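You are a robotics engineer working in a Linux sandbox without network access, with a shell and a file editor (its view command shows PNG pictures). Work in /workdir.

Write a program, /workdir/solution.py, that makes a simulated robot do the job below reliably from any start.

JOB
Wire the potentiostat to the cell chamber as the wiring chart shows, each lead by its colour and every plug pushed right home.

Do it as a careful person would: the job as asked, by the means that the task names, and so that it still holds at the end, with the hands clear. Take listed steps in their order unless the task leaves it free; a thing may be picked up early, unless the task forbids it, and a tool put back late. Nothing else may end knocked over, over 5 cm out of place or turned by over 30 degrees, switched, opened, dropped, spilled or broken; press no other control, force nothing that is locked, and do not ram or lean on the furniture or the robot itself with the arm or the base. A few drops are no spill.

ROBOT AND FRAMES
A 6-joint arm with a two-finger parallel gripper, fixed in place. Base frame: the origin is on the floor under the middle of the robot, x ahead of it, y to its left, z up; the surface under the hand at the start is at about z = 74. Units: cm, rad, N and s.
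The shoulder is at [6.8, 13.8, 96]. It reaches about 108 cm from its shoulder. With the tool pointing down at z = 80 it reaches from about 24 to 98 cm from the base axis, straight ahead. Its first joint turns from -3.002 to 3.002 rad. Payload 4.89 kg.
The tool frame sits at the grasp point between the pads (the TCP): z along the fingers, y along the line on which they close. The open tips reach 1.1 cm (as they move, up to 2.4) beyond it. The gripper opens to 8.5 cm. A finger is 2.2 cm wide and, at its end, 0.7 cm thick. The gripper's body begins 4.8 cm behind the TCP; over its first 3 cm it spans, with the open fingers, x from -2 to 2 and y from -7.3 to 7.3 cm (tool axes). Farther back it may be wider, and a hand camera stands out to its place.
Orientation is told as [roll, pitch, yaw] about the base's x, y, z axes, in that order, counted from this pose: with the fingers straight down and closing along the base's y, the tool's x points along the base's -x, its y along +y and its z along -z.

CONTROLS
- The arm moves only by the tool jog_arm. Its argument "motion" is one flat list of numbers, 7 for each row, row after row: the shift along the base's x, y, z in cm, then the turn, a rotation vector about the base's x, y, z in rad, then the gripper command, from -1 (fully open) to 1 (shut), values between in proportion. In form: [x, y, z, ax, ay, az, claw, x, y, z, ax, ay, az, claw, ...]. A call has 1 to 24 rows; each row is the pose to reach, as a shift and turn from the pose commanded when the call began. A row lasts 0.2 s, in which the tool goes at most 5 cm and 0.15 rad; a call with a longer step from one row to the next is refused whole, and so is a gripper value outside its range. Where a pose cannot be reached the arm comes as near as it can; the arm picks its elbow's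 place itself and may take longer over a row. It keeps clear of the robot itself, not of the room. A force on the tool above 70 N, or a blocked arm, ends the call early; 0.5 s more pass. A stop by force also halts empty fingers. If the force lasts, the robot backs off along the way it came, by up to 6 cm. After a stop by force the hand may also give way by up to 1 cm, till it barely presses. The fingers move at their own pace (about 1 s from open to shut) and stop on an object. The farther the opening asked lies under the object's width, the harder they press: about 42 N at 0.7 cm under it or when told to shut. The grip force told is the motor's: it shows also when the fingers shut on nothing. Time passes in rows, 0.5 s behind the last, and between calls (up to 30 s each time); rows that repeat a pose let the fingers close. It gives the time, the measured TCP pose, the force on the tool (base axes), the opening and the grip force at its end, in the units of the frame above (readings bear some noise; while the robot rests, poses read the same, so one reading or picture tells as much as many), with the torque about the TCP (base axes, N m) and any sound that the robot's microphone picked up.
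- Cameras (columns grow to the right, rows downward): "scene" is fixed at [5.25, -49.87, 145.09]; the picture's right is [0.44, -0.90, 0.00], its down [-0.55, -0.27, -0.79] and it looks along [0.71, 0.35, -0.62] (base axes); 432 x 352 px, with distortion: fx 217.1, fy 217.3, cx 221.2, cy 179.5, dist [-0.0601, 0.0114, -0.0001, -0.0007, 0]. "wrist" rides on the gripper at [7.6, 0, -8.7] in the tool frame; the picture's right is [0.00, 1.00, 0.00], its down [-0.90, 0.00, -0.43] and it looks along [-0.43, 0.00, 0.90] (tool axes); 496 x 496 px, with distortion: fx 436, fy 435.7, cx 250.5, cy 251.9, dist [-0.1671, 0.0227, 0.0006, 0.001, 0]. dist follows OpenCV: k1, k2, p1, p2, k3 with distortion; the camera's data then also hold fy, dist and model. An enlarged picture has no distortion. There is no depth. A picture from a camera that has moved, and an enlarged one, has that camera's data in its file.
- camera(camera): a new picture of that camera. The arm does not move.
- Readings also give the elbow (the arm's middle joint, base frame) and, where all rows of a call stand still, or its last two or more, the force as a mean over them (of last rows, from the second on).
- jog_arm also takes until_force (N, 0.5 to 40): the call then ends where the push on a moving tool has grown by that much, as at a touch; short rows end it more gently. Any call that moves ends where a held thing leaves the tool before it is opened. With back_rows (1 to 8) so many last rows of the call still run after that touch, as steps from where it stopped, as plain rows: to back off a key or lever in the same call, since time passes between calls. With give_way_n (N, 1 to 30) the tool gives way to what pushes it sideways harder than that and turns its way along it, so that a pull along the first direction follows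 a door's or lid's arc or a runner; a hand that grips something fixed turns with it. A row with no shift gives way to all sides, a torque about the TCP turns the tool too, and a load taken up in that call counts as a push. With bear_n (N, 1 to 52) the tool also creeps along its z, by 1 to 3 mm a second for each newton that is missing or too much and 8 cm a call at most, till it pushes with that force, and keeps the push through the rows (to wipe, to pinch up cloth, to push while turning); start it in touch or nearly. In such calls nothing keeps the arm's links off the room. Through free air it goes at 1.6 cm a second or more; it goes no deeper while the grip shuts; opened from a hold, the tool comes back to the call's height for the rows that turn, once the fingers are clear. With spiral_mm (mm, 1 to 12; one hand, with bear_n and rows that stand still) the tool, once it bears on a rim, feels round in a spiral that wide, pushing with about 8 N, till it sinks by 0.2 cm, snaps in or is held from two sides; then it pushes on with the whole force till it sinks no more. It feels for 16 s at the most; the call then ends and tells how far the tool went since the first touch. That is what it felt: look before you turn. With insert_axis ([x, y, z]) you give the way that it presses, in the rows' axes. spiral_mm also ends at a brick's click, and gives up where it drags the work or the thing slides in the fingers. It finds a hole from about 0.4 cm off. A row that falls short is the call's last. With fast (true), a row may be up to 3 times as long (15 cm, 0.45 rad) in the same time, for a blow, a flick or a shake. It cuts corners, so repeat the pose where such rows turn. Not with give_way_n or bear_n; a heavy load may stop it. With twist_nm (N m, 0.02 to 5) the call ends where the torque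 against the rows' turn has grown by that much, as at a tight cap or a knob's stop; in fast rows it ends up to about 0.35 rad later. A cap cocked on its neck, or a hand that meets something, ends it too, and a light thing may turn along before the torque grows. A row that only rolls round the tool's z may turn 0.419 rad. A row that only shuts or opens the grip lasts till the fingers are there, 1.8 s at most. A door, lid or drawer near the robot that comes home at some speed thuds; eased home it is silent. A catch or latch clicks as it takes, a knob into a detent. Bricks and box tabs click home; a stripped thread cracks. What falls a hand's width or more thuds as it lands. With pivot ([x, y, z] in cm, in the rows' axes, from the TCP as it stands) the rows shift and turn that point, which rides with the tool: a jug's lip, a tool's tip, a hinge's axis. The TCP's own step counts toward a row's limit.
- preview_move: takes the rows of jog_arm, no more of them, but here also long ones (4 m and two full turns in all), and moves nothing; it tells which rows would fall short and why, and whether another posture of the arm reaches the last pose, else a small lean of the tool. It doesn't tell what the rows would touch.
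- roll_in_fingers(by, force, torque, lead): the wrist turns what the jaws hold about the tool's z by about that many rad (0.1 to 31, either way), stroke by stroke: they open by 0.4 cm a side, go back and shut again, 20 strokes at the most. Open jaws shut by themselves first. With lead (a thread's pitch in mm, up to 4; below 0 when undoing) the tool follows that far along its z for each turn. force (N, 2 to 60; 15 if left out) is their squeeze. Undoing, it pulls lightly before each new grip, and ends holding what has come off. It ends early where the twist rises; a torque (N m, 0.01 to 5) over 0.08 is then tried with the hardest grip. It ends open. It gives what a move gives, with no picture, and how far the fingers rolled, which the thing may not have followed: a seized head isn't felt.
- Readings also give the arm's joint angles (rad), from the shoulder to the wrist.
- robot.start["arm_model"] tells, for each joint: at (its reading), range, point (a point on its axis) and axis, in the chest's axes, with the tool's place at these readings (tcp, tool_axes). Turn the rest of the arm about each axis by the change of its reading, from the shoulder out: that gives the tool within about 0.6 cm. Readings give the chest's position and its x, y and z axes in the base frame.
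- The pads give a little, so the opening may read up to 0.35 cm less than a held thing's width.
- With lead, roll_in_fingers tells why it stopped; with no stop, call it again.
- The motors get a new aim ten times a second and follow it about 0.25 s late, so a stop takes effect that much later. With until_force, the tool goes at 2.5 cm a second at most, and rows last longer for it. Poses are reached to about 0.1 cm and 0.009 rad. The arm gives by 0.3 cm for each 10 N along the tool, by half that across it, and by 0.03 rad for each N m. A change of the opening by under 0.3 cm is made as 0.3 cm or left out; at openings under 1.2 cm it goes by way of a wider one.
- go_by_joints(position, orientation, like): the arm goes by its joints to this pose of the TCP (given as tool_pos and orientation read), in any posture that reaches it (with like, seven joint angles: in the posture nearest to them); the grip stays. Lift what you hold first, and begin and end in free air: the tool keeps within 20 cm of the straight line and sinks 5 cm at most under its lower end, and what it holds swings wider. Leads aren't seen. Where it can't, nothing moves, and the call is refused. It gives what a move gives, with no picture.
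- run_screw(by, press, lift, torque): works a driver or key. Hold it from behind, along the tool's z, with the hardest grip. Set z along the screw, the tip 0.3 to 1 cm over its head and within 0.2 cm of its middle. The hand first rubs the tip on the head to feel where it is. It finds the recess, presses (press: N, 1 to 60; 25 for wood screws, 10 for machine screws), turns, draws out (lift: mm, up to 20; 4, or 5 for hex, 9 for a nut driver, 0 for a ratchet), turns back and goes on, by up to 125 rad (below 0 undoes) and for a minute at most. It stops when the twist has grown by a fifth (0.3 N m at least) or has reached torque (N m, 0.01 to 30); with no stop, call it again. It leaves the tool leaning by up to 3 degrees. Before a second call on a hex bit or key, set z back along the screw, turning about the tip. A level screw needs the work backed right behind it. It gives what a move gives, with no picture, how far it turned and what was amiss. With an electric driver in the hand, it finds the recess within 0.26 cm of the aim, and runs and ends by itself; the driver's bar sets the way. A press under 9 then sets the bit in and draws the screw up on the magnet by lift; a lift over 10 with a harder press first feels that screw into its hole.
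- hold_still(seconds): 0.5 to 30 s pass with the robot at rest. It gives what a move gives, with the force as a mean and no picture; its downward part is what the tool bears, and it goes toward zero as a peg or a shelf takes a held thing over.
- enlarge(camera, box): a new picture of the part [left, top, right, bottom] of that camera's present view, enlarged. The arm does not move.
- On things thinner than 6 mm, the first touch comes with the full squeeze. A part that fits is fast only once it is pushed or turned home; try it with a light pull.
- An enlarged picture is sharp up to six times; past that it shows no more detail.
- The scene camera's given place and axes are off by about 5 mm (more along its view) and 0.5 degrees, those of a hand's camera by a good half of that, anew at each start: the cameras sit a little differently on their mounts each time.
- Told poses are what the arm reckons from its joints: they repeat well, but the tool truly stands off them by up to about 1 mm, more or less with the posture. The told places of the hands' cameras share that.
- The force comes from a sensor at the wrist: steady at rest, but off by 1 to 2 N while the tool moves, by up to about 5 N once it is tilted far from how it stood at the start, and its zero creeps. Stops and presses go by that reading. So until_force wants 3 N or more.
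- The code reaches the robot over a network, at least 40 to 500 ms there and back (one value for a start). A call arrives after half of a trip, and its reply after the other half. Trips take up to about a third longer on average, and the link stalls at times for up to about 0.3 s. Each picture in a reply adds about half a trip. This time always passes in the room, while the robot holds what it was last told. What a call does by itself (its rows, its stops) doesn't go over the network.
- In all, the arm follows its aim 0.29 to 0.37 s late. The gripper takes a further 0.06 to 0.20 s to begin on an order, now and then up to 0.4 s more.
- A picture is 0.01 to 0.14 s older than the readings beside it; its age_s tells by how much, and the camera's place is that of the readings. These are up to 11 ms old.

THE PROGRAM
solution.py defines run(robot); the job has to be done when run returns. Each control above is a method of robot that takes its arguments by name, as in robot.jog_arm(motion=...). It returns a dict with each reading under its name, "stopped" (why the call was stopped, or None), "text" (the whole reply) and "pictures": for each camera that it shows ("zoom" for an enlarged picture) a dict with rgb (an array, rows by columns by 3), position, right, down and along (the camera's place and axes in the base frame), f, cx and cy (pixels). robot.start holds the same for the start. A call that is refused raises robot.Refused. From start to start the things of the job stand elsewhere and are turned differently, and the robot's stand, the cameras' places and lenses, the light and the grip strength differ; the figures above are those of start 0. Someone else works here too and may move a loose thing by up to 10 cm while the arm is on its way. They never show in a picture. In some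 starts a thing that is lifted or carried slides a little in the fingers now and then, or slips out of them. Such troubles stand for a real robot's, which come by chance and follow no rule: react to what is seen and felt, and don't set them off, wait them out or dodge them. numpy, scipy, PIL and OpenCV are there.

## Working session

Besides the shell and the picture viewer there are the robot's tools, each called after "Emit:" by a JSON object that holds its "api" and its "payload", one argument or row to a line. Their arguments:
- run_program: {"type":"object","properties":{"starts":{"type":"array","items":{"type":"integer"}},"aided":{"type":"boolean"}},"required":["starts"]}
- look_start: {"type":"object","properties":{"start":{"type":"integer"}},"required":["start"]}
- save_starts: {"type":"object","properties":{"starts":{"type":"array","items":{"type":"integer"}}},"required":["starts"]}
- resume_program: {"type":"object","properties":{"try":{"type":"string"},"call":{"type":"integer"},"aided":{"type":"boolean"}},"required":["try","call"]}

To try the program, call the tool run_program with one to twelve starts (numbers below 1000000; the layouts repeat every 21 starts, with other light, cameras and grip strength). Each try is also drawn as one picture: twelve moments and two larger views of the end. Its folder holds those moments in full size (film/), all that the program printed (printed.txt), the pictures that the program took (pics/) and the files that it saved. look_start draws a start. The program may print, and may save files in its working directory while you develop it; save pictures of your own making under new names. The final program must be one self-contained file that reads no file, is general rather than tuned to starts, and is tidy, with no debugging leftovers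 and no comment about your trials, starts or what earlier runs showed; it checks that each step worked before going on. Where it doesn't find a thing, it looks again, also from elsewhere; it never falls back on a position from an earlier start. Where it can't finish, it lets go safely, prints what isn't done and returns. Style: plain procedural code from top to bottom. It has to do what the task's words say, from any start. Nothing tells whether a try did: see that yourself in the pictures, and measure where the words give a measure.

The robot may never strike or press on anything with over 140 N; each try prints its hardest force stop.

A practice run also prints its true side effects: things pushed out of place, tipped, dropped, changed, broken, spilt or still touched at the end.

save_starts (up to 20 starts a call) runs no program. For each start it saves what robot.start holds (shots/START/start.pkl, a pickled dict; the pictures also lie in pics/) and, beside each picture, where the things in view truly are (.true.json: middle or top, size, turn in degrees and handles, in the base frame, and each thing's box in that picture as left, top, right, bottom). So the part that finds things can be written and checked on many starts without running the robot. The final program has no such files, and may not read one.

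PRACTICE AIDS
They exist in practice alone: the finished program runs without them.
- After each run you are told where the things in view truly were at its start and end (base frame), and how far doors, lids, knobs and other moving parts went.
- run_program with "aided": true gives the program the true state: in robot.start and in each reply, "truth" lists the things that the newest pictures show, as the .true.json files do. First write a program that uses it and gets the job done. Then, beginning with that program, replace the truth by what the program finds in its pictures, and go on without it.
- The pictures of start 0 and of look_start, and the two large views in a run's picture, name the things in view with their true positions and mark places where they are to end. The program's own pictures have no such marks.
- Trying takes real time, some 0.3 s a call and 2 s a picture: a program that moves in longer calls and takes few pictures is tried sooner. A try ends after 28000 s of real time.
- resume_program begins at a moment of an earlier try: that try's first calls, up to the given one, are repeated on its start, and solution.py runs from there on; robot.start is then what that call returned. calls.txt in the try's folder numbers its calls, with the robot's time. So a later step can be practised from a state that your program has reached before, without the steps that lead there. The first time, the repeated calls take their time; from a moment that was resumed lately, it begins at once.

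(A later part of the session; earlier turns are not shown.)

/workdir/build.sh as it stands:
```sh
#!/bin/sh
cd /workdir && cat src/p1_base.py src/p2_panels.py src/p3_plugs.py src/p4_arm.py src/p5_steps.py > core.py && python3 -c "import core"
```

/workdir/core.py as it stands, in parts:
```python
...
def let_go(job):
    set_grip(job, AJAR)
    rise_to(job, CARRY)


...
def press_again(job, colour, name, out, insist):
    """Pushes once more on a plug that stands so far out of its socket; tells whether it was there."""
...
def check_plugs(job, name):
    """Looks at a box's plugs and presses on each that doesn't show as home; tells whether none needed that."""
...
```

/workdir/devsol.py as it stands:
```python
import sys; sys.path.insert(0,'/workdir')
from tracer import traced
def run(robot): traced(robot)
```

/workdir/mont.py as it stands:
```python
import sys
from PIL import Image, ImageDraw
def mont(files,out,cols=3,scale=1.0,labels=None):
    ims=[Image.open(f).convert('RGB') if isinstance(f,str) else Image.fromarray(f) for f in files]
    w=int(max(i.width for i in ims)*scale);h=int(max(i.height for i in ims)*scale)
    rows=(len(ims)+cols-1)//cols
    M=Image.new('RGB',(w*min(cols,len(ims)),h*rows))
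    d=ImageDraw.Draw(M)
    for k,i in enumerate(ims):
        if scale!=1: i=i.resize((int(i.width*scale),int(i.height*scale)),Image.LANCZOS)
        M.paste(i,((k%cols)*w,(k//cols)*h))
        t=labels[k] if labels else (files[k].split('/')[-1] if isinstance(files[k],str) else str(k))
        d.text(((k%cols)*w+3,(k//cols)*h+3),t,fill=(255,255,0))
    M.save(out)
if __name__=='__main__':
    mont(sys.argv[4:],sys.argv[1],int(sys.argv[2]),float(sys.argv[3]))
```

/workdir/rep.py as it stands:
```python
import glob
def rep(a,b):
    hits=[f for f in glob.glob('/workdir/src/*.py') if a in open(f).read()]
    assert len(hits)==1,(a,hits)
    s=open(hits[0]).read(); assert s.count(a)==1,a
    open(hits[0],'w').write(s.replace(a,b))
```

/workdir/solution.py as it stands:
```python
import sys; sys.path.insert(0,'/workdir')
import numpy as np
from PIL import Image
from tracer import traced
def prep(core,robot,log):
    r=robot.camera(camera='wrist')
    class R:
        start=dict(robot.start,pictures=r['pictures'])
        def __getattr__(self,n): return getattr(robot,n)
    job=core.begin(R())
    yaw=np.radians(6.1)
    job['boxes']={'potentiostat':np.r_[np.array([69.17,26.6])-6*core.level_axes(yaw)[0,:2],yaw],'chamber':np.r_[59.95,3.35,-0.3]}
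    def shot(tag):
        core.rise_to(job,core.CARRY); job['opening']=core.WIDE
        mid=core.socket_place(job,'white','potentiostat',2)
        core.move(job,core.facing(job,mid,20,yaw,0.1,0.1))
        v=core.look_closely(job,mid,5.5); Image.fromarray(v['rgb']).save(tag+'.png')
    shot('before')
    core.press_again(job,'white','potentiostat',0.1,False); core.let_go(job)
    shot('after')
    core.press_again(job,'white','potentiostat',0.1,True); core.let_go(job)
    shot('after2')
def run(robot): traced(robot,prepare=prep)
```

```bash
cd /workdir && cp tmp/final_027.py solution.py; cut -c1-230 runs/028_start107/log.txt; python3 mont.py tmp/m.png 3 1.0 runs/028_start107/before.png runs/028_start107/after.png runs/028_start107/after2.png
```

```text
#1 camera wrist 
#2 t818 8  [63.09, 25.83, 86.97] [-0.002, 0.095, 0.105] F[1.1, 0.3, 0.3] w8.51
#3 enlarge wrist [131, 86, 372, 327]
> press_again [white, potentiostat, 0.100, False]
  > grip_seated [white, potentiostat, 0.100]
    #4 t820 1  [61.11, 25.79, 86.51] [0.001, 0.002, 0.112] F[2.0, -0.7, 0.5] w2.51
    #5 t824 16 {'until_force': '8'} [61.12, 25.73, 78.97] [0.002, -0.005, 0.105] F[1.2, -0.4, 0.4] w2.51
    #6 t825 1  [61.11, 25.73, 78.98] [0.002, -0.005, 0.105] F[1.3, -0.3, 0.7] w1.25
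  < grip_seated  = [2.0, 0.0, -2.0, 0.0, 0.0]
  > push_home [[2.0, 0.0, -2.0, 0.0, 0.0], [63.204, 25.962, 77.0], 0.106]
    #7 t826 1  [61.11, 25.73, 78.98] [0.002, -0.005, 0.105] F[1.3, -0.2, 0.7] w1.25
    #8 t828 7 {'until_force': '18'} [61.25, 25.75, 79.03] [0.002, 0.007, 0.107] F[-14.9, -1.8, 3.9] w1.25
    < push [[0.994, 0.106, 0.0], 0.697, 18] = None
  < push_home  = None
< press_again  = True
#9 t830 1  [61.24, 25.75, 79.03] [0.002, 0.005, 0.107] F[1.7, -0.7, 0.1] w2.55
#10 t831 2  [61.78, 25.77, 86.44] [0.002, -0.007, 0.107] F[0.5, -0.7, -0.5] w2.55
#11 t833 1  [63.07, 25.91, 87.05] [-0.002, 0.101, 0.106] F[1.2, -0.2, 0.4] w8.51
#12 enlarge wrist [130, 88, 370, 328]
> press_again [white, potentiostat, 0.100, True]
  > grip_seated [white, potentiostat, 0.100]
    #13 t835 1  [61.13, 25.74, 86.48] [-0.003, -0.009, 0.107] F[1.4, 0.6, -0.3] w2.47
    #14 t838 15 {'until_force': '8'} [61.09, 25.79, 79.03] [0.003, -0.002, 0.106] F[1.9, 0.5, 0.6] w2.47
    #15 t840 1  [61.17, 25.72, 79.04] [0.003, -0.002, 0.106] F[1.3, 0.0, 0.8] w1.25
  < grip_seated  = [2.0, 0.0, -2.0, 0.0, 0.0]
  > push_home [[2.0, 0.0, -2.0, 0.0, 0.0], [63.204, 25.962, 77.0], 0.106]
    #16 t841 1  [61.17, 25.72, 79.04] [0.003, -0.002, 0.106] F[1.1, 0.0, 0.6] w1.25
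    #17 t843 7 {'until_force': '18'} [61.18, 25.72, 79.02] [0.003, 0.0, 0.106] F[-0.4, -0.3, 0.3] w1.25 STOP stopped in row 7: the force on the tool changed by as much as was asked; the commanded pose now lies on the ro
    < push [[0.994, 0.106, 0.0], 0.644, 18] = None
  < push_home  = None
  #18 t845 2  [60.99, 25.69, 78.98] [0.002, -0.009, 0.105] F[8.6, 0.1, 0.5] w1.25
  #19 t846 1  [61.21, 25.74, 79.0] [0.0, 0.014, 0.105] F[-22.7, -5.1, 5.8] w1.25
< press_again  = True
#20 t847 1  [61.2, 25.74, 79.0] [0.0, 0.014, 0.105] F[0.5, -0.2, 0.1] w2.55
#21 t848 2  [61.95, 25.81, 86.51] [-0.002, -0.002, 0.105] F[1.2, -0.2, 0.3] w2.55
#22 t850 1  [63.11, 25.89, 86.97] [0.002, 0.103, 0.105] F[1.2, 0.1, 0.6] w8.51
#23 enlarge wrist [129, 88, 370, 328]
```

View /workdir/tmp/m.png

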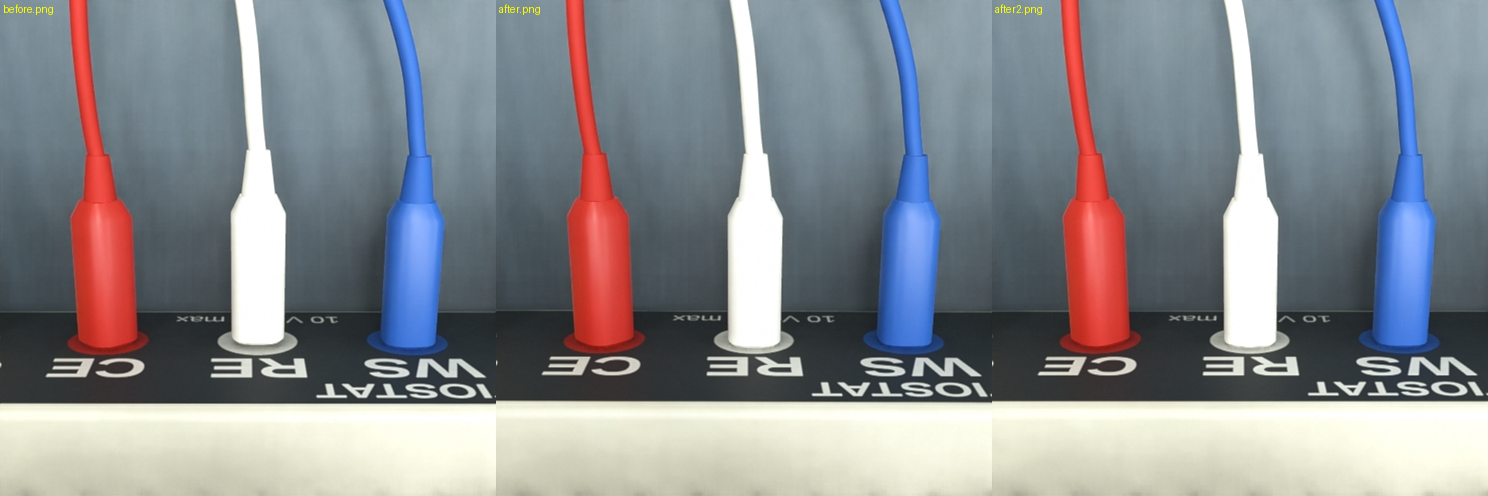

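```bash
cd /workdir && grep -h "< seating" runs/025_*/log.txt | awk '{print $NF}' | sort -n | uniq -c; echo; grep -h -B1 "< push " runs/025_*/log.txt | grep "until_force': '18'" | awk '{s=($0~/STOP/)?"STOP":"ran"; h=($0~/HEARD/)?"snap":"none"; print s,h}' | sort | uniq -c; grep -h -A14 "> start_pin" runs/025_start39/log.txt | cut -c1-200 | head -64
```

```text
     25 -0.200
     25 -0.150
     48 -0.100
     41 -0.050
     16 -0.000
      1 None
      2 0.050
      3 0.100
      2 0.150
      4 0.200
      6 0.250
      2 0.300
      2 0.400
      4 0.450
      5 0.500
      1 0.650

     26 STOP none
      4 STOP snap
      1 ran none
    115 ran snap
    > start_pin [[2.119, -0.069, -2.026, 0.005, 0.003], [53.07, 2.657, 77.0], -0.100]
      #54 t121 3 {'until_force': '9'} [48.8, 3.1, 78.99] [0.004, 0.007, -0.101] F[-0.1, -0.1, 0.2] w1.23
      #55 t122 1 {'until_force': '9'} [48.8, 3.11, 78.99] [0.0, -0.002, -0.101] F[-0.2, -0.4, -0.1] w1.23
      #56 t127 24 {'until_force': '9'} [50.66, 2.98, 78.92] [0.0, 0.008, -0.1] F[-0.8, 0.5, -0.7] w1.23 STOP stopped in row 23: the force on the tool changed by as much as was asked; the commanded pos
      < push [[0.995, -0.1, 0.0], 2.500, 9] = None
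    < start_pin  = [2.119, -0.069, -2.026, 0.005, 0.003]
    > push_home [[2.119, -0.069, -2.026, 0.005, 0.003], [53.07, 2.657, 77.0], -0.100]
      #57 t128 1  [50.64, 2.98, 78.89] [0.004, 0.0, -0.101] F[-0.3, -0.1, -3.3] w1.23
      #58 t131 10 {'until_force': '18'} [51.18, 2.92, 78.9] [0.0, 0.004, -0.1] F[-11.5, 1.5, 0.2] w1.23 HEARD snap
      < push [[0.995, -0.1, 0.0], 0.931, 18] = None
    < push_home  = None
  < insert  = True
  #59 t132 1  [51.18, 2.92, 78.9] [0.0, 0.004, -0.1] F[-0.5, 0.2, -0.1] w2.52
  #60 t134 2  [51.48, 2.9, 86.6] [-0.004, -0.005, -0.1] F[0.1, 0.1, 0.3] w2.52
  > find_plugs [yellow, 1]
--
    > start_pin [[2.005, -0.045, -1.993, -0.0, 0.019], [68.438, 23.315, 77.0], -0.001]
      #79 t168 3 {'until_force': '9'} [64.23, 23.34, 79.04] [-0.004, 0.017, -0.001] F[-0.3, 0.0, 0.0] w1.32
      #80 t169 1 {'until_force': '9'} [64.29, 23.45, 79.03] [-0.004, 0.017, -0.001] F[-0.3, 0.0, 0.0] w1.32
      #81 t173 24 {'until_force': '9'} [66.03, 23.39, 79.01] [-0.004, 0.017, -0.001] F[-1.2, 0.2, 0.1] w1.32 STOP stopped in row 21: the force on the tool changed by as much as was asked; the commande
      < push [[1.0, -0.001, 0.0], 2.500, 9] = None
    < start_pin  = [2.005, -0.045, -1.993, -0.0, 0.019]
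    > push_home [[2.005, -0.045, -1.993, -0.0, 0.019], [68.438, 23.315, 77.0], -0.001]
      #82 t174 1  [66.03, 23.39, 79.01] [-0.004, 0.016, -0.001] F[-0.5, 0.1, -0.1] w1.32
      #83 t177 11 {'until_force': '18'} [66.62, 23.36, 79.0] [0.002, 0.024, -0.002] F[-12.9, -1.5, 3.1] w1.32 HEARD snap
      < push [[1.0, -0.001, 0.0], 1.035, 18] = None
    < push_home  = None
  < insert  = True
  #84 t179 1  [66.62, 23.36, 79.0] [0.003, 0.024, -0.002] F[-0.1, -0.1, 0.9] w2.43
  #85 t180 2  [67.01, 23.32, 86.49] [0.004, 0.019, -0.002] F[-0.1, 0.4, 0.6] w2.43
< wire_lead  = None
--
    > start_pin [[2.017, -0.069, -2.181, 0.005, 0.011], [54.506, 17.0, 77.0], -0.095]
      #113 t256 3 {'until_force': '9'} [50.34, 17.39, 79.2] [0.005, 0.009, -0.098] F[-0.2, 0.2, 0.2] w1.23
      #114 t256 1 {'until_force': '9'} [50.39, 17.5, 79.22] [-0.002, 0.012, -0.098] F[-0.2, -0.1, 0.0] w1.23
      #115 t261 24 {'until_force': '9'} [52.18, 17.3, 79.09] [-0.007, 0.017, -0.098] F[-1.5, 0.6, 0.1] w1.23 STOP stopped in row 22: the force on the tool changed by as much as was asked; the commande
      < push [[0.996, -0.094, 0.0], 2.500, 9] = None
    < start_pin  = [2.017, -0.069, -2.181, 0.005, 0.011]
    > push_home [[2.017, -0.069, -2.181, 0.005, 0.011], [54.506, 17.0, 77.0], -0.095]
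      #116 t262 1  [52.15, 17.27, 79.07] [0.002, 0.009, -0.091] F[-0.7, -0.5, -3.9] w1.23
      #117 t265 10 {'until_force': '18'} [52.78, 17.24, 79.09] [0.002, 0.014, -0.093] F[-9.5, 0.0, -0.7] w1.23 HEARD snap
      < push [[0.996, -0.094, 0.0], 0.973, 18] = None
    < push_home  = None
  < insert  = True
  #118 t267 1  [52.78, 17.25, 79.09] [0.002, 0.014, -0.093] F[-0.4, 0.2, 0.2] w2.52
  #119 t268 2  [53.1, 17.15, 86.58] [0.005, 0.002, -0.092] F[-0.5, 0.0, 0.2] w2.52
  > find_plugs [red, 1]
--
    > start_pin [[2.044, -0.045, -2.06, -0.0, 0.016], [68.425, 26.913, 77.0], 0.007]
      #138 t305 3 {'until_force': '9'} [64.21, 26.91, 79.1] [-0.002, 0.016, 0.002] F[-0.4, 0.0, 0.0] w1.23
      #139 t306 1 {'until_force': '9'} [64.21, 26.91, 79.11] [-0.002, 0.016, 0.011] F[-0.4, -0.2, 0.1] w1.23
      #140 t311 24 {'until_force': '9'} [65.97, 26.95, 79.05] [-0.002, 0.016, 0.011] F[-0.5, 0.6, -0.3] w1.23 STOP stopped in row 21: the force on the tool changed by as much as was asked; the command
      < push [[1.0, 0.007, 0.0], 2.500, 9] = None
    < start_pin  = [2.044, -0.045, -2.06, -0.0, 0.016]
    > push_home [[2.044, -0.045, -2.06, -0.0, 0.016], [68.425, 26.913, 77.0], 0.007]
      #141 t312 1  [65.97, 26.97, 79.06] [0.0, 0.017, 0.003] F[0.3, 0.9, -2.4] w1.23
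      #142 t314 11 {'until_force': '18'} [66.1, 26.99, 79.07] [-0.002, 0.024, 0.001] F[-1.5, 0.4, 0.0] w1.23 STOP stopped in row 9: the force on the tool changed by as much as was asked; the commanded
      < push [[1.0, 0.007, 0.0], 1.046, 18] = None
    < push_home  = None
  < insert  = True
  #143 t315 1  [66.09, 26.98, 79.08] [0.005, 0.019, 0.002] F[-0.1, 0.4, 0.3] w2.52
  #144 t316 2  [66.16, 26.94, 86.52] [0.0, 0.014, 0.002] F[-0.2, 0.2, 0.3] w2.52
  > check_plugs [potentiostat]
--
```

```bash
cd /workdir && cat > tmp/travel.py <<'EOF'
import re,glob,sys,numpy as np,ast
rows=[]
for f in sorted(sum([glob.glob(a) for a in sys.argv[1:]],[])):
    L=open(f).read().split('\n')
    for i,l in enumerate(L):
        if l.strip().startswith('> push_home') and "'18'" in L[i+2]:
            def p(s):
                v=re.findall(r'\[[-\d., ]+\]',s); return [np.array(ast.literal_eval(x)) for x in v[:3]]
            a,b=p(L[i+1]),p(L[i+2]); yaw=a[1][2]; u=np.array([np.cos(yaw),np.sin(yaw),0])
            rows.append(((b[0]-a[0])@u,-b[2]@u,b[2][2],b[1][1]-a[1][1],'HEARD' in L[i+2],'STOP' in L[i+2],'grip_seated' in L[i-1],f.split('/')[1]))
for r in sorted(rows):
    if r[4] and (r[0]<0.5 or r[0]>0.72 or r[5]): print('%.2f F%.1f Fz%.1f dp%.3f'%r[:4],r[4:])
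t=np.array([r[:2] for r in rows if r[4] and not r[6]]); print(len(t),np.percentile(t,[0,5,25,50,75,95,100],axis=0).round(2).T)
EOF
python3 tmp/travel.py 'runs/025_*/log.txt'
```

```text
0.21 F12.1 Fz3.8 dp0.007 (True, False, True, '025_start80')
0.28 F10.3 Fz1.3 dp0.007 (True, False, True, '025_start36')
0.33 F14.2 Fz3.7 dp0.009 (True, False, True, '025_start81')
0.38 F-6.3 Fz-3.5 dp-0.006 (True, True, False, '025_start29')
0.43 F15.3 Fz6.3 dp0.008 (True, False, True, '025_start39')
0.44 F13.9 Fz3.0 dp0.009 (True, False, True, '025_start102')
0.45 F13.2 Fz3.0 dp0.007 (True, False, True, '025_start102')
0.46 F16.8 Fz4.9 dp0.012 (True, False, True, '025_start26')
0.46 F12.5 Fz3.8 dp0.007 (True, False, True, '025_start102')
0.46 F11.8 Fz-0.1 dp0.003 (True, False, False, '025_start41')
0.47 F11.1 Fz2.6 dp0.009 (True, False, True, '025_start67')
0.47 F18.0 Fz3.2 dp0.018 (True, False, True, '025_start36')
0.48 F11.0 Fz-1.2 dp0.009 (True, False, False, '025_start41')
0.48 F12.2 Fz0.2 dp0.010 (True, False, False, '025_start31')
0.48 F16.9 Fz3.9 dp0.016 (True, False, True, '025_start26')
0.48 F12.6 Fz2.6 dp0.007 (True, False, False, '025_start67')
0.48 F13.8 Fz-0.6 dp0.005 (True, False, False, '025_start67')
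0.48 F12.1 Fz-1.7 dp0.007 (True, False, False, '025_start67')
0.49 F13.1 Fz2.1 dp0.009 (True, False, False, '025_start36')
0.49 F12.3 Fz3.5 dp0.009 (True, False, True, '025_start81')
0.49 F13.8 Fz3.0 dp0.009 (True, False, True, '025_start36')
0.53 F0.8 Fz-1.0 dp0.006 (True, True, False, '025_start39')
0.54 F1.7 Fz-0.5 dp0.007 (True, True, True, '025_start67')
0.58 F0.6 Fz-0.6 dp0.005 (True, True, True, '025_start29')
97 [[ 0.38  0.48  0.51  0.53  0.55  0.6   0.66]
 [-6.25 10.44 12.02 12.94 14.27 16.1  17.12]]
```

```bash
cd /workdir && python3 - <<'EOF'
from rep import rep
rep('''            let_go(job)
            if not job['snapped']:
                check_plugs(job, name)
''','''            let_go(job)
            if job['snapped']:
                # The snap comes a hair short of home, so a fresh grip presses the plug the rest of the way.
                press_again(job, colour, name, 0, insist=False)
                let_go(job)
            else:
                check_plugs(job, name)
''')
rep('''# How far a plug may seem to stand out in a picture: one that went in without a snap, one that gave none when pressed
# again either, one that snapped in, and one that snapped in and was also pressed again or snapped at that press.''',
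'''# How far a plug may seem to stand out in a picture: one that went in without a snap, one that gave none when pressed
# again either, one that snapped in, and one that has snapped in and was pressed again after a picture.''')
EOF
./build.sh && awk 'length>120' core.py | wc -l && cp devsol.py solution.py
```

```text
0
```

Emit:
{"api": "run_program", "payload": {
  "starts": [128,122,144,115,108,109,111,114,116,117,121,124]
}}

```text
start 128: the program ran to its end; ended at 902 s after 393 calls; force stops 0; side effects: none; picture: runs/029_start128/film.png
truly, at the start (base frame, cm): yellow lead middle [67.6, 59.4, 74.2]; blue lead middle [68.7, 54.2, 74.4]; red lead middle [57.9, 30.8, 74.2]; red plug middle [43.4, 36.0, 74.6], turned -101.0 degrees; red plug middle [42.6, 31.7, 74.6], turned -101.0 degrees; white lead middle [60.2, -17.6, 74.4]; white plug middle [47.2, -9.6, 74.6], turned -113.0 degrees; white plug middle [45.5, -13.4, 74.6], turned -113.0 degrees; green lead middle [60.4, -18.5, 74.3]; green plug middle [46.0, -23.7, 74.6], turned -62.0 degrees; green plug middle [48.0, -27.6, 74.6], turned -68.0 degrees; cell chamber middle [65.2, 1.8, 77.9], turned -107.0 degrees; potentiostat middle [69.2, 26.6, 77.6], turned -84.0 degrees; wiring chart middle [90.9, 14.4, 90.2], turned -95.0 degrees
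truly, at the end (base frame, cm): yellow lead middle [47.9, 10.1, 75.0]; yellow plug middle [63.2, 18.7, 77.0], turned 96.0 degrees; yellow plug middle [57.0, -3.2, 77.0], turned 72.0 degrees; blue lead middle [47.9, 17.6, 75.7]; blue plug middle [62.0, 29.4, 77.0], turned -84.0 degrees; blue plug middle [59.1, 3.6, 77.0], turned 73.0 degrees; red lead middle [47.3, 17.5, 75.7]; red plug middle [61.3, 10.5, 77.0], turned 73.0 degrees; red plug middle [62.8, 22.3, 77.0], turned -84.0 degrees; white lead middle [47.0, 18.2, 74.9]; white plug middle [60.2, 7.1, 77.0], turned 73.0 degrees; white plug middle [62.4, 25.9, 77.0], turned 96.0 degrees; green lead middle [47.4, 18.1, 76.3]; green plug middle [58.1, 0.2, 77.0], turned 73.0 degrees; green plug middle [61.6, 33.0, 77.0], turned 96.0 degrees; cell chamber middle [65.2, 1.8, 77.9], turned -107.0 degrees
Done: all ten plugs are home.

start 122: the program ran to its end; ended at 972 s after 389 calls; force stops 0; side effects: none; picture: runs/029_start122/film.png
truly, at the start (base frame, cm): yellow lead middle [71.1, 67.8, 74.2]; yellow plug middle [56.3, 72.0, 74.6], turned -97.0 degrees; yellow plug middle [55.7, 67.6, 74.6], turned -97.0 degrees; blue lead middle [56.0, 53.7, 74.2]; blue plug middle [42.9, 61.7, 74.6], turned -114.0 degrees; blue plug middle [41.2, 57.7, 74.6], turned -114.0 degrees; red lead middle [64.6, 43.6, 74.2]; red plug middle [49.5, 46.8, 74.6], turned -94.0 degrees; red plug middle [49.2, 42.4, 74.6], turned -94.0 degrees; white lead middle [68.4, 3.6, 74.2]; white plug middle [53.1, 4.1, 74.6], turned -84.0 degrees; white plug middle [53.5, -0.3, 74.6], turned -84.0 degrees; green lead middle [61.8, -14.2, 74.2]; green plug middle [48.3, -21.5, 74.6], turned -54.0 degrees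; green plug middle [50.9, -25.0, 74.6], turned -54.0 degrees
truly, at the end (base frame, cm): yellow lead middle [48.5, 11.8, 75.6]; yellow plug middle [63.1, 23.2, 77.0], turned -63.0 degrees; yellow plug middle [61.0, 1.6, 77.0], turned 91.0 degrees; blue lead middle [46.2, 17.1, 76.2]; blue plug middle [60.8, 8.8, 77.0], turned 91.0 degrees; blue plug middle [58.2, 32.8, 77.0], turned -63.0 degrees; red lead middle [46.9, 19.8, 74.8]; red plug middle [60.7, 16.0, 77.0], turned 91.0 degrees; red plug middle [61.4, 26.4, 77.0], turned 117.0 degrees; white lead middle [49.7, 15.6, 76.9]; white plug middle [59.8, 29.6, 77.0], turned 117.0 degrees; white plug middle [60.7, 12.4, 77.0], turned 91.0 degrees; green lead middle [46.0, 18.5, 75.4]; green plug middle [60.9, 5.2, 77.0], turned 91.0 degrees; green plug middle [56.5, 36.0, 77.0], turned 117.0 degrees; cell chamber middle [67.1, 8.9, 77.9], turned -89.0 degrees
Done: all ten plugs are home.

start 144: the program ran to its end; ended at 910 s after 426 calls; force stops 0; side effects: none; picture: runs/029_start144/film.png
truly, at the start (base frame, cm): yellow lead middle [73.8, 57.4, 74.4]; yellow plug middle [61.6, 66.8, 74.6], turned -116.0 degrees; yellow plug middle [59.2, 62.6, 74.6], turned -117.0 degrees; blue lead middle [75.7, 58.4, 74.3]; blue plug middle [60.8, 57.1, 74.6], turned -83.0 degrees; blue plug middle [61.1, 53.0, 74.6], turned -83.0 degrees; red lead middle [78.6, 51.1, 74.4]; red plug middle [64.1, 48.5, 74.6], turned -70.0 degrees; red plug middle [64.3, 43.9, 74.6], turned -69.0 degrees; white lead middle [63.4, -0.4, 74.2]; white plug middle [48.0, -0.2, 74.6], turned -83.0 degrees; white plug middle [48.6, -4.6, 74.6], turned -83.0 degrees; green lead middle [79.3, -23.4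, 74.2]; green plug middle [64.3, -20.2, 74.6], turned -94.0 degrees; green plug middle [64.0, -24.6, 74.6], turned -94.0 degrees; cell chamber middle [60.2, 17.6, 77.9], turned -96.0 degrees
truly, at the end (base frame, cm): yellow lead middle [47.4, 16.3, 75.0]; yellow plug middle [52.7, 2.5, 77.0], turned 85.0 degrees; yellow plug middle [67.7, 23.3, 77.0], turned 90.0 degrees; blue lead middle [48.0, 24.7, 75.1]; blue plug middle [53.3, 9.7, 77.0], turned 85.0 degrees; blue plug middle [67.7, 34.1, 77.0], turned 90.0 degrees; red lead middle [48.0, 25.8, 75.1]; red plug middle [54.0, 16.8, 77.0], turned 85.0 degrees; red plug middle [67.7, 26.9, 77.0], turned 90.0 degrees; white lead middle [47.9, 26.4, 74.9]; white plug middle [53.6, 13.2, 77.0], turned 85.0 degrees; white plug middle [67.7, 30.5, 77.0], turned 90.0 degrees; green lead middle [50.1, 23.3, 76.1]; green plug middle [67.8, 37.7, 77.0], turned 90.0 degrees; green plug middle [53.0, 6.1, 77.0], turned 85.0 degrees; cell chamber middle [59.6, 9.1, 77.9], turned -95.0 degrees
Done: all ten plugs are home.

start 115: the program ran to its end; ended at 902 s after 396 calls; force stops 0; side effects: none; picture: runs/029_start115/film.png
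truly, at the start (base frame, cm): yellow lead middle [73.2, 60.0, 74.2]; yellow plug middle [59.0, 65.8, 74.6], turned -104.0 degrees; yellow plug middle [57.9, 61.6, 74.6], turned -104.0 degrees; blue lead middle [63.3, 45.9, 74.2]; blue plug middle [48.3, 49.2, 74.6], turned -94.0 degrees; blue plug middle [47.9, 44.8, 74.6], turned -94.0 degrees; red lead middle [68.0, 30.0, 74.2]; red plug middle [53.3, 34.4, 74.6], turned -98.0 degrees; red plug middle [52.6, 30.0, 74.6], turned -98.0 degrees; white lead middle [62.7, -22.4, 74.2]; white plug middle [48.6, -16.2, 74.6], turned -106.0 degrees; white plug middle [47.5, -20.5, 74.6], turned -105.0 degrees; green lead middle [70.2, -25.2, 74.4]; potentiostat middle [66.7, 20.2, 77.6], turned -79.0 degrees
truly, at the end (base frame, cm): yellow lead middle [45.9, 0.9, 75.7]; yellow plug middle [58.5, -9.9, 77.0], turned 76.0 degrees; yellow plug middle [61.2, 11.6, 77.0], turned -67.0 degrees; blue lead middle [45.1, 7.3, 75.3]; blue plug middle [60.2, -2.9, 77.0], turned 76.0 degrees; blue plug middle [57.1, 21.6, 77.0], turned 112.0 degrees; red lead middle [47.9, 9.8, 75.4]; red plug middle [62.0, 4.0, 77.0], turned 76.0 degrees; red plug middle [59.8, 15.0, 77.0], turned 112.0 degrees; white lead middle [46.6, 7.8, 75.4]; white plug middle [58.5, 18.3, 77.0], turned 112.0 degrees; white plug middle [61.1, 0.6, 77.0], turned 76.0 degrees; green lead middle [46.3, 8.7, 75.9]; green plug middle [55.7, 25.0, 77.0], turned 113.0 degrees; green plug middle [59.3, -6.4, 77.0], turned 76.0 degrees; cell chamber middle [66.3, -4.5, 77.9], turned -104.0 degrees
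Done: all ten plugs are home.

start 108: the program ran to its end; ended at 812 s after 389 calls; force stops 0; side effects: none; picture: runs/029_start108/film.png
truly, at the start (base frame, cm): yellow lead middle [69.8, 50.0, 74.3]; yellow plug middle [55.2, 56.2, 74.6], turned -105.0 degrees; yellow plug middle [55.1, 51.6, 74.6], turned -103.0 degrees; blue lead middle [68.6, 45.6, 74.3]; blue plug middle [53.4, 46.9, 74.6], turned -90.0 degrees; blue plug middle [53.5, 42.5, 74.6], turned -88.0 degrees; red lead middle [65.1, 21.9, 74.2]; red plug middle [53.5, 32.0, 74.6], turned -123.0 degrees; red plug middle [51.1, 28.3, 74.6], turned -123.0 degrees; white lead middle [63.8, -18.1, 74.2]; white plug middle [52.1, -8.2, 74.6], turned -122.0 degrees; white plug middle [49.7, -11.9, 74.6], turned -122.0 degrees; green lead middle [67.5, -35.7, 74.2]; green plug middle [52.9, -30.7, 74.6], turned -117.0 degrees; potentiostat middle [78.3, 21.2, 77.6], turned -90.0 degrees
truly, at the end (base frame, cm): yellow lead middle [58.3, 2.9, 75.0]; yellow plug middle [71.5, 14.0, 77.0], turned 90.0 degrees; yellow plug middle [68.8, -9.4, 77.0], turned 91.0 degrees; blue lead middle [58.3, 11.3, 75.6]; blue plug middle [71.5, 24.7, 77.0], turned 90.0 degrees; blue plug middle [68.6, -2.2, 77.0], turned 91.0 degrees; red lead middle [55.3, 11.5, 75.6]; red plug middle [68.4, 5.0, 77.0], turned 91.0 degrees; red plug middle [71.5, 17.6, 77.0], turned -90.0 degrees; white lead middle [56.5, 12.0, 75.8]; white plug middle [71.5, 21.2, 77.0], turned 90.0 degrees; white plug middle [68.5, 1.4, 77.0], turned -88.0 degrees; green lead middle [58.9, 11.4, 75.7]; green plug middle [68.7, -5.8, 77.0], turned -88.0 degrees; cell chamber middle [74.9, -2.0, 77.9], turned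 -89.0 degrees; potentiostat middle [78.3, 21.2, 77.6], turned -90.0 degrees
Done: all ten plugs are home.

start 109: the program ran to its end; ended at 823 s after 397 calls; force stops 0; side effects: none; picture: runs/029_start109/film.png
truly, at the start (base frame, cm): yellow lead middle [60.5, 60.8, 74.2]; yellow plug middle [47.3, 68.6, 74.6], turned -112.0 degrees; yellow plug middle [45.6, 64.6, 74.6], turned -112.0 degrees; blue lead middle [48.7, 54.0, 74.2]; blue plug middle [35.2, 60.8, 74.6], turned -104.0 degrees; blue plug middle [33.5, 56.8, 74.6], turned -107.0 degrees; red lead middle [48.7, 48.5, 74.4]; red plug middle [33.4, 50.1, 74.6], turned -87.0 degrees; red plug middle [33.7, 45.5, 74.6], turned -83.0 degrees; white lead middle [47.1, -6.7, 74.2]; white plug middle [32.4, -2.4, 74.6], turned -98.0 degrees; white plug middle [31.8, -6.7, 74.6], turned -98.0 degrees; green lead middle [62.5, -27.6, 74.2]; green plug middle [51.5, -17.0, 74.6], turned -126.0 degrees; green plug middle [48.9, -20.5, 74.6], turned -126.0 degrees; cell chamber middle [53.2, 6.0, 77.9], turned -107.0 degrees
truly, at the end (base frame, cm): yellow lead middle [32.8, 13.3, 75.7]; yellow plug middle [45.1, 0.9, 77.0], turned 73.0 degrees; yellow plug middle [48.6, 23.1, 77.0], turned -84.0 degrees; blue lead middle [33.7, 21.0, 75.3]; blue plug middle [47.2, 7.8, 77.0], turned 73.0 degrees; blue plug middle [47.5, 33.8, 77.0], turned 96.0 degrees; red lead middle [34.0, 21.1, 75.2]; red plug middle [49.3, 14.7, 77.0], turned 73.0 degrees; red plug middle [48.2, 26.6, 77.0], turned 96.0 degrees; white lead middle [33.7, 21.7, 75.1]; white plug middle [48.2, 11.3, 77.0], turned 73.0 degrees; white plug middle [47.8, 30.2, 77.0], turned 96.0 degrees; green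 lead middle [34.2, 21.7, 75.6]; green plug middle [46.1, 4.4, 77.0], turned 73.0 degrees; green plug middle [47.1, 37.4, 77.0], turned 96.0 degrees; cell chamber middle [53.2, 6.0, 77.9], turned -107.0 degrees
Done: all ten plugs are home.

start 111: the program ran to its end; ended at 968 s after 389 calls; force stops 0; side effects: none; picture: runs/029_start111/film.png
truly, at the start (base frame, cm): yellow lead middle [68.2, 58.6, 74.2]; yellow plug middle [53.2, 55.0, 74.6], turned -68.0 degrees; yellow plug middle [54.8, 50.9, 74.6], turned -68.0 degrees; blue lead middle [60.7, 42.0, 74.2]; blue plug middle [47.3, 49.4, 74.6], turned -111.0 degrees; blue plug middle [45.7, 45.3, 74.6], turned -111.0 degrees; red lead middle [49.4, 21.6, 74.2]; red plug middle [39.0, 32.9, 74.6], turned -129.0 degrees; red plug middle [36.2, 29.5, 74.6], turned -129.0 degrees; white lead middle [67.7, -23.0, 74.2]; white plug middle [53.7, -16.9, 74.6], turned -107.0 degrees; white plug middle [52.5, -20.8, 74.6], turned -100.0 degrees; green lead middle [51.5, -25.9, 74.2]; green plug middle [36.2, -24.7, 74.6], turned -86.0 degrees; green plug middle [36.5, -29.1, 74.6], turned -86.0 degrees; cell chamber middle [63.6, -1.9, 77.9], turned -94.0 degrees
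truly, at the end (base frame, cm): yellow lead middle [46.2, 3.2, 75.0]; yellow plug middle [59.8, 14.3, 77.0], turned 103.0 degrees; yellow plug middle [56.9, -8.7, 77.0], turned 86.0 degrees; blue lead middle [44.0, 10.4, 76.1]; blue plug middle [57.3, -1.5, 77.0], turned 86.0 degrees; blue plug middle [57.5, 24.9, 77.0], turned -77.0 degrees; red lead middle [44.4, 11.3, 75.0]; red plug middle [59.1, 17.9, 77.0], turned 103.0 degrees; red plug middle [57.8, 5.7, 77.0], turned 86.0 degrees; white lead middle [45.0, 12.0, 75.2]; white plug middle [58.3, 21.4, 77.0], turned 103.0 degrees; white plug middle [57.6, 2.1, 77.0], turned 86.0 degrees; green lead middle [45.1, 11.2, 75.5]; green plug middle [56.7, 28.4, 77.0], turned 103.0 degrees; green plug middle [57.1, -5.1, 77.0], turned -94.0 degrees; cell chamber middle [63.6, -1.9, 77.9], turned -94.0 degrees
Done: all ten plugs are home.

start 114: the program ran to its end; ended at 947 s after 393 calls; force stops 0; side effects: none; picture: runs/029_start114/film.png
truly, at the start (base frame, cm): yellow lead middle [68.8, 54.8, 74.2]; yellow plug middle [56.1, 62.0, 74.6], turned -101.0 degrees; yellow plug middle [53.2, 58.2, 74.6], turned -112.0 degrees; blue lead middle [70.1, 48.9, 74.3]; blue plug middle [54.3, 48.8, 74.6], turned -87.0 degrees; blue plug middle [56.0, 44.6, 74.6], turned -78.0 degrees; red lead middle [63.8, 31.9, 74.2]; red plug middle [48.4, 31.1, 74.6], turned -79.0 degrees; red plug middle [49.3, 26.8, 74.6], turned -79.0 degrees; white lead middle [73.5, -15.3, 74.2]; white plug middle [58.9, -10.6, 74.6], turned -100.0 degrees; white plug middle [58.2, -14.9, 74.6], turned -100.0 degrees; green lead middle [73.5, -27.0, 74.2]; cell chamber middle [72.0, -2.3, 77.9], turned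 -91.0 degrees; potentiostat middle [71.8, 21.0, 77.6], turned -81.0 degrees; wiring chart middle [97.8, 19.1, 90.2], turned -78.0 degrees
truly, at the end (base frame, cm): yellow lead middle [53.5, 1.3, 75.0]; yellow plug middle [66.2, 12.8, 77.0], turned 99.0 degrees; yellow plug middle [65.6, -9.5, 77.0], turned 89.0 degrees; blue lead middle [52.0, 10.1, 75.6]; blue plug middle [64.5, 23.5, 77.0], turned -81.0 degrees; blue plug middle [65.7, -2.3, 77.0], turned 90.0 degrees; red lead middle [51.2, 8.1, 75.8]; red plug middle [65.7, 4.9, 77.0], turned 90.0 degrees; red plug middle [65.7, 16.4, 77.0], turned -81.0 degrees; white lead middle [51.0, 10.8, 75.2]; white plug middle [65.7, 1.3, 77.0], turned 89.0 degrees; white plug middle [65.1, 19.9, 77.0], turned 99.0 degrees; green lead middle [52.9, 9.8, 76.3]; green plug middle [64.0, 27.0, 77.0], turned 99.0 degrees; green plug middle [65.6, -5.9, 77.0], turned -91.0 degrees; cell chamber middle [72.0, -2.3, 77.9], turned -91.0 degrees
Done: all ten plugs are home.

start 116: the program ran to its end; ended at 804 s after 388 calls; force stops 0; side effects: none; picture: runs/029_start116/film.png
truly, at the start (base frame, cm): yellow lead middle [65.9, 57.8, 74.2]; yellow plug middle [53.5, 66.9, 74.6], turned -111.0 degrees; yellow plug middle [51.4, 62.9, 74.6], turned -118.0 degrees; blue lead middle [67.6, 60.4, 74.4]; blue plug middle [52.9, 55.7, 74.6], turned -65.0 degrees; blue plug middle [55.0, 51.8, 74.6], turned -67.0 degrees; red lead middle [59.2, 39.3, 74.2]; red plug middle [44.7, 34.1, 74.6], turned -62.0 degrees; red plug middle [46.8, 30.2, 74.6], turned -62.0 degrees; white lead middle [61.0, 3.2, 74.2]; white plug middle [47.2, -3.4, 74.6], turned -56.0 degrees; white plug middle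 [49.7, -7.1, 74.6], turned -56.0 degrees; green lead middle [55.7, -22.6, 74.2]; green plug middle [40.7, -19.5, 74.6], turned -94.0 degrees; green plug middle [40.4, -23.8, 74.6], turned -94.0 degrees; cell chamber middle [64.8, 1.9, 77.9], turned -103.0 degrees
truly, at the end (base frame, cm): yellow lead middle [42.6, 7.1, 75.8]; yellow plug middle [57.1, -3.7, 77.0], turned 77.0 degrees; yellow plug middle [56.4, 17.6, 77.0], turned -84.0 degrees; blue lead middle [43.4, 14.5, 75.4]; blue plug middle [58.7, 3.3, 77.0], turned 77.0 degrees; blue plug middle [55.3, 28.3, 77.0], turned 91.0 degrees; red lead middle [44.5, 14.0, 75.1]; red plug middle [56.1, 21.2, 77.0], turned 96.0 degrees; red plug middle [60.3, 10.3, 77.0], turned 77.0 degrees; white lead middle [43.2, 15.7, 75.2]; white plug middle [59.5, 6.8, 77.0], turned 77.0 degrees; white plug middle [55.7, 24.7, 77.0], turned 96.0 degrees; green lead middle [44.1, 15.7, 75.7]; green plug middle [55.0, 31.9, 77.0], turned 96.0 degrees; green plug middle [57.9, -0.2, 77.0], turned -103.0 degrees; cell chamber middle [64.9, 1.9, 77.9], turned -103.0 degrees
Done: all ten plugs are home.

start 117: the program ran to its end; ended at 844 s after 395 calls; force stops 0; side effects: none; picture: runs/029_start117/film.png
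truly, at the start (base frame, cm): yellow lead middle [61.8, 58.1, 74.2]; yellow plug middle [46.8, 61.8, 74.6], turned -96.0 degrees; yellow plug middle [46.4, 57.5, 74.6], turned -96.0 degrees; blue lead middle [64.6, 39.4, 74.2]; blue plug middle [49.5, 42.2, 74.6], turned -92.0 degrees; blue plug middle [49.3, 37.8, 74.6], turned -92.0 degrees; red lead middle [51.2, 30.6, 74.2]; red plug middle [39.8, 40.8, 74.6], turned -124.0 degrees; red plug middle [37.3, 37.2, 74.6], turned -124.0 degrees; white lead middle [47.8, -19.2, 74.2]; white plug middle [36.2, -9.1, 74.6], turned -123.0 degrees; white plug middle [33.8, -12.8, 74.6], turned -123.0 degrees; green lead middle [64.9, -31.0, 74.3]; green plug middle [52.2, -22.3, 74.6], turned -116.0 degrees; potentiostat middle [61.7, 25.5, 77.6], turned -94.0 degrees; cell chamber middle [57.4, 1.9, 77.9], turned -116.0 degrees
truly, at the end (base frame, cm): yellow lead middle [42.6, 8.9, 75.3]; yellow plug middle [54.5, 18.7, 77.0], turned -94.0 degrees; yellow plug middle [48.6, -1.7, 77.0], turned 64.0 degrees; blue lead middle [39.9, 19.3, 75.2]; blue plug middle [51.8, 4.7, 77.0], turned 64.0 degrees; blue plug middle [55.2, 29.5, 77.0], turned 86.0 degrees; red lead middle [40.2, 19.0, 75.0]; red plug middle [55.0, 11.2, 77.0], turned 64.0 degrees; red plug middle [54.7, 22.3, 77.0], turned 86.0 degrees; white lead middle [40.5, 19.1, 76.3]; white plug middle [54.9, 25.9, 77.0], turned 86.0 degrees; white plug middle [53.4, 8.0, 77.0], turned -116.0 degrees; green lead middle [40.5, 19.9, 75.4]; green plug middle [55.4, 33.1, 77.0], turned 86.0 degrees; green plug middle [50.2, 1.5, 77.0], turned -117.0 degrees; cell chamber middle [57.4, 1.9, 77.9], turned -116.0 degrees
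Done: all ten plugs are home.

start 121: the program ran to its end; ended at 941 s after 430 calls; force stops 0; side effects: none; picture: runs/029_start121/film.png
truly, at the start (base frame, cm): yellow lead middle [72.3, 53.2, 74.2]; yellow plug middle [57.2, 56.5, 74.6], turned -94.0 degrees; yellow plug middle [57.0, 52.1, 74.6], turned -94.0 degrees; blue lead middle [58.5, 55.5, 74.3]; blue plug middle [43.5, 57.2, 74.6], turned -95.0 degrees; blue plug middle [43.1, 52.8, 74.6], turned -95.0 degrees; red lead middle [54.3, 43.0, 74.2]; red plug middle [39.1, 41.1, 74.6], turned -75.0 degrees; red plug middle [40.2, 36.9, 74.6], turned -75.0 degrees; white lead middle [57.1, -4.0, 74.2]; white plug middle [43.1, 1.9, 74.6], turned -78.0 degrees; white plug middle [44.0, -2.4, 74.6], turned -78.0 degrees; green lead middle [56.6, -13.1, 74.2]; green plug middle [41.0, -14.1, 74.6], turned -65.0 degrees; green plug middle [42.9, -18.1, 74.6], turned -65.0 degrees; potentiostat middle [68.5, 30.5, 77.6], turned -82.0 degrees
truly, at the end (base frame, cm): yellow lead middle [44.3, 15.9, 75.6]; yellow plug middle [52.2, 1.9, 77.0], turned 67.0 degrees; yellow plug middle [62.8, 22.4, 77.0], turned -81.0 degrees; blue lead middle [45.6, 23.1, 76.2]; blue plug middle [61.2, 33.1, 77.0], turned 99.0 degrees; blue plug middle [55.0, 8.5, 77.0], turned 67.0 degrees; red lead middle [46.3, 23.1, 75.0]; red plug middle [62.3, 26.0, 77.0], turned 98.0 degrees; red plug middle [57.8, 15.2, 77.0], turned 67.0 degrees; white lead middle [46.4, 21.5, 75.7]; white plug middle [61.7, 29.5, 77.0], turned 98.0 degrees; white plug middle [56.4, 11.9, 77.0], turned -113.0 degrees; green lead middle [45.3, 24.3, 75.7]; green plug middle [53.6, 5.2, 77.0], turned 67.0 degrees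; cell chamber middle [60.8, 6.1, 77.9], turned -113.0 degrees; potentiostat middle [68.5, 30.5, 77.6], turned -82.0 degrees
Done: all ten plugs are home.

start 124: the program ran to its end; ended at 836 s after 390 calls; force stops 0; side effects: none; picture: runs/029_start124/film.png
truly, at the start (base frame, cm): yellow lead middle [62.7, 58.1, 74.3]; blue lead middle [63.3, 57.3, 74.4]; blue plug middle [50.6, 52.5, 74.6], turned -52.0 degrees; blue plug middle [49.7, 47.8, 74.6], turned -55.0 degrees; red lead middle [52.9, 27.8, 74.2]; red plug middle [38.2, 32.4, 74.6], turned -99.0 degrees; red plug middle [37.5, 28.1, 74.6], turned -99.0 degrees; white lead middle [46.0, -12.6, 74.2]; white plug middle [30.9, -9.8, 74.6], turned -92.0 degrees; white plug middle [30.7, -14.2, 74.6], turned -92.0 degrees; green lead middle [50.0, -28.1, 74.2]; green plug middle [38.1, -18.4, 74.6], turned -121.0 degrees; green plug middle [35.8, -22.1, 74.6], turned -121.0 degrees; potentiostat middle [61.6, 26.8, 77.6], turned -78.0 degrees; cell chamber middle [59.9, 3.6, 77.9], turned -92.0 degrees; wiring chart middle [84.9, 21.4, 90.2], turned -86.0 degrees
truly, at the end (base frame, cm): yellow lead middle [42.6, 7.9, 75.0]; yellow plug middle [56.4, 18.4, 77.0], turned 102.0 degrees; yellow plug middle [53.4, -3.4, 77.0], turned 88.0 degrees; blue lead middle [40.7, 14.0, 76.6]; blue plug middle [54.3, 29.0, 77.0], turned 102.0 degrees; blue plug middle [53.6, 3.8, 77.0], turned -85.0 degrees; red lead middle [40.1, 16.9, 74.9]; red plug middle [53.8, 11.0, 77.0], turned 88.0 degrees; red plug middle [55.7, 21.9, 77.0], turned 102.0 degrees; white lead middle [41.2, 16.8, 75.1]; white plug middle [55.0, 25.4, 77.0], turned 102.0 degrees; white plug middle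 [53.7, 7.4, 77.0], turned 88.0 degrees; green lead middle [41.5, 15.5, 75.7]; green plug middle [53.5, 0.2, 77.0], turned -92.0 degrees; cell chamber middle [59.9, 3.6, 77.9], turned -92.0 degrees; potentiostat middle [61.6, 26.8, 77.6], turned -78.0 degrees
Done: all ten plugs are home.
```

```bash
cd /workdir && cp core.py solution.py && cat > tmp/second.py <<'EOF'
import re,glob,sys,numpy as np,ast
rows=[]
def p(s):
    v=re.findall(r'\[[-\d., ]+\]',s); return [np.array(ast.literal_eval(x)) for x in v[:3]]
for f in sorted(glob.glob(sys.argv[1])):
    L=open(f).read().split('\n'); first=None
    for i,l in enumerate(L):
        if l.strip().startswith('> push_home') and "'18'" in L[i+2]:
            a,b=p(L[i+1]),p(L[i+2]); yaw=a[1][2]; u=np.array([np.cos(yaw),np.sin(yaw),0]); v=np.array([-u[1],u[0],0])
            r=((b[0]-a[0])@u,-b[2]@u,a[2]@v,'HEARD' in L[i+2],'STOP' in L[i+2])
            if 'grip_seated' in L[i-1]: rows.append((*r,*first[:1],first[3],first[4],f.split('/')[1][9:],i))
            else: first=r
a=np.array([r[:3] for r in rows if r[6]]); print('after a snap:',len(a)); print(np.percentile(a,[0,5,25,50,75,95,100],axis=0).round(2).T)
for r in rows:
    if not r[6] or r[3] or r[0]>0.17 or r[5]<0.45: print('second %.2f F%.1f side%.1f snap=%s stop=%s | first %.2f snap=%s stop=%s  %s:%d'%r)
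EOF
python3 tmp/second.py 'runs/029_*/log.txt'; grep -h "< seating" runs/029_*/log.txt | awk '{print $NF}' | sort -n | uniq -c; grep -c "" runs/029_*/log.txt | head -1; grep -E "> (put_down|unplug|shift_by_cord)|< (check_box|press_again|insert|hoist|lay_out|bring_over|make_room) .*= False|< (take_plug|grip_seated|sight_pin|start_pin) .*= None" runs/029_*/log.txt | cut -c1-160; grep -ho "HEARD.*" runs/029_*/log.txt | sort | uniq -c
```

```text
after a snap: 118
[[-1.000e-02  1.000e-02  2.000e-02  2.000e-02  3.000e-02  1.200e-01
   6.400e-01]
 [-1.340e+00 -4.000e-01  6.500e-01  1.650e+00  1.579e+01  1.745e+01
   1.936e+01]
 [-4.970e+00 -3.450e+00 -1.700e+00 -4.600e-01  3.600e-01  1.670e+00
   3.840e+00]]
second 0.49 F1.5 side-0.1 snap=True stop=True | first 0.21 snap=False stop=True  114:781
second 0.66 F15.3 side-1.7 snap=True stop=False | first 0.08 snap=False stop=True  115:317
second 0.23 F-0.9 side-3.4 snap=False stop=True | first 0.50 snap=True stop=False  115:779
second 0.12 F14.6 side-1.2 snap=False stop=False | first 0.42 snap=True stop=True  116:451
second 0.23 F16.8 side-4.3 snap=True stop=False | first 0.30 snap=False stop=True  117:852
second 0.23 F-1.0 side-1.6 snap=False stop=True | first 0.48 snap=True stop=False  122:761
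second 0.28 F15.5 side0.4 snap=True stop=False | first 0.28 snap=False stop=True  128:850
second 0.20 F0.4 side-1.4 snap=False stop=True | first 0.06 snap=False stop=True  144:480
second 0.64 F1.0 side-2.5 snap=True stop=True | first 0.51 snap=True stop=False  144:895
      9 -0.200
     35 -0.150
     44 -0.100
     33 -0.050
     18 -0.000
      2 0.050
      1 0.100
      1 0.150
      2 0.200
      1 0.250
      1 0.500
      1 0.550
      2 0.650
runs/029_start108/log.txt:884
runs/029_start121/log.txt:  > unplug [white, potentiostat]
      1 HEARD pop
    121 HEARD snap
```

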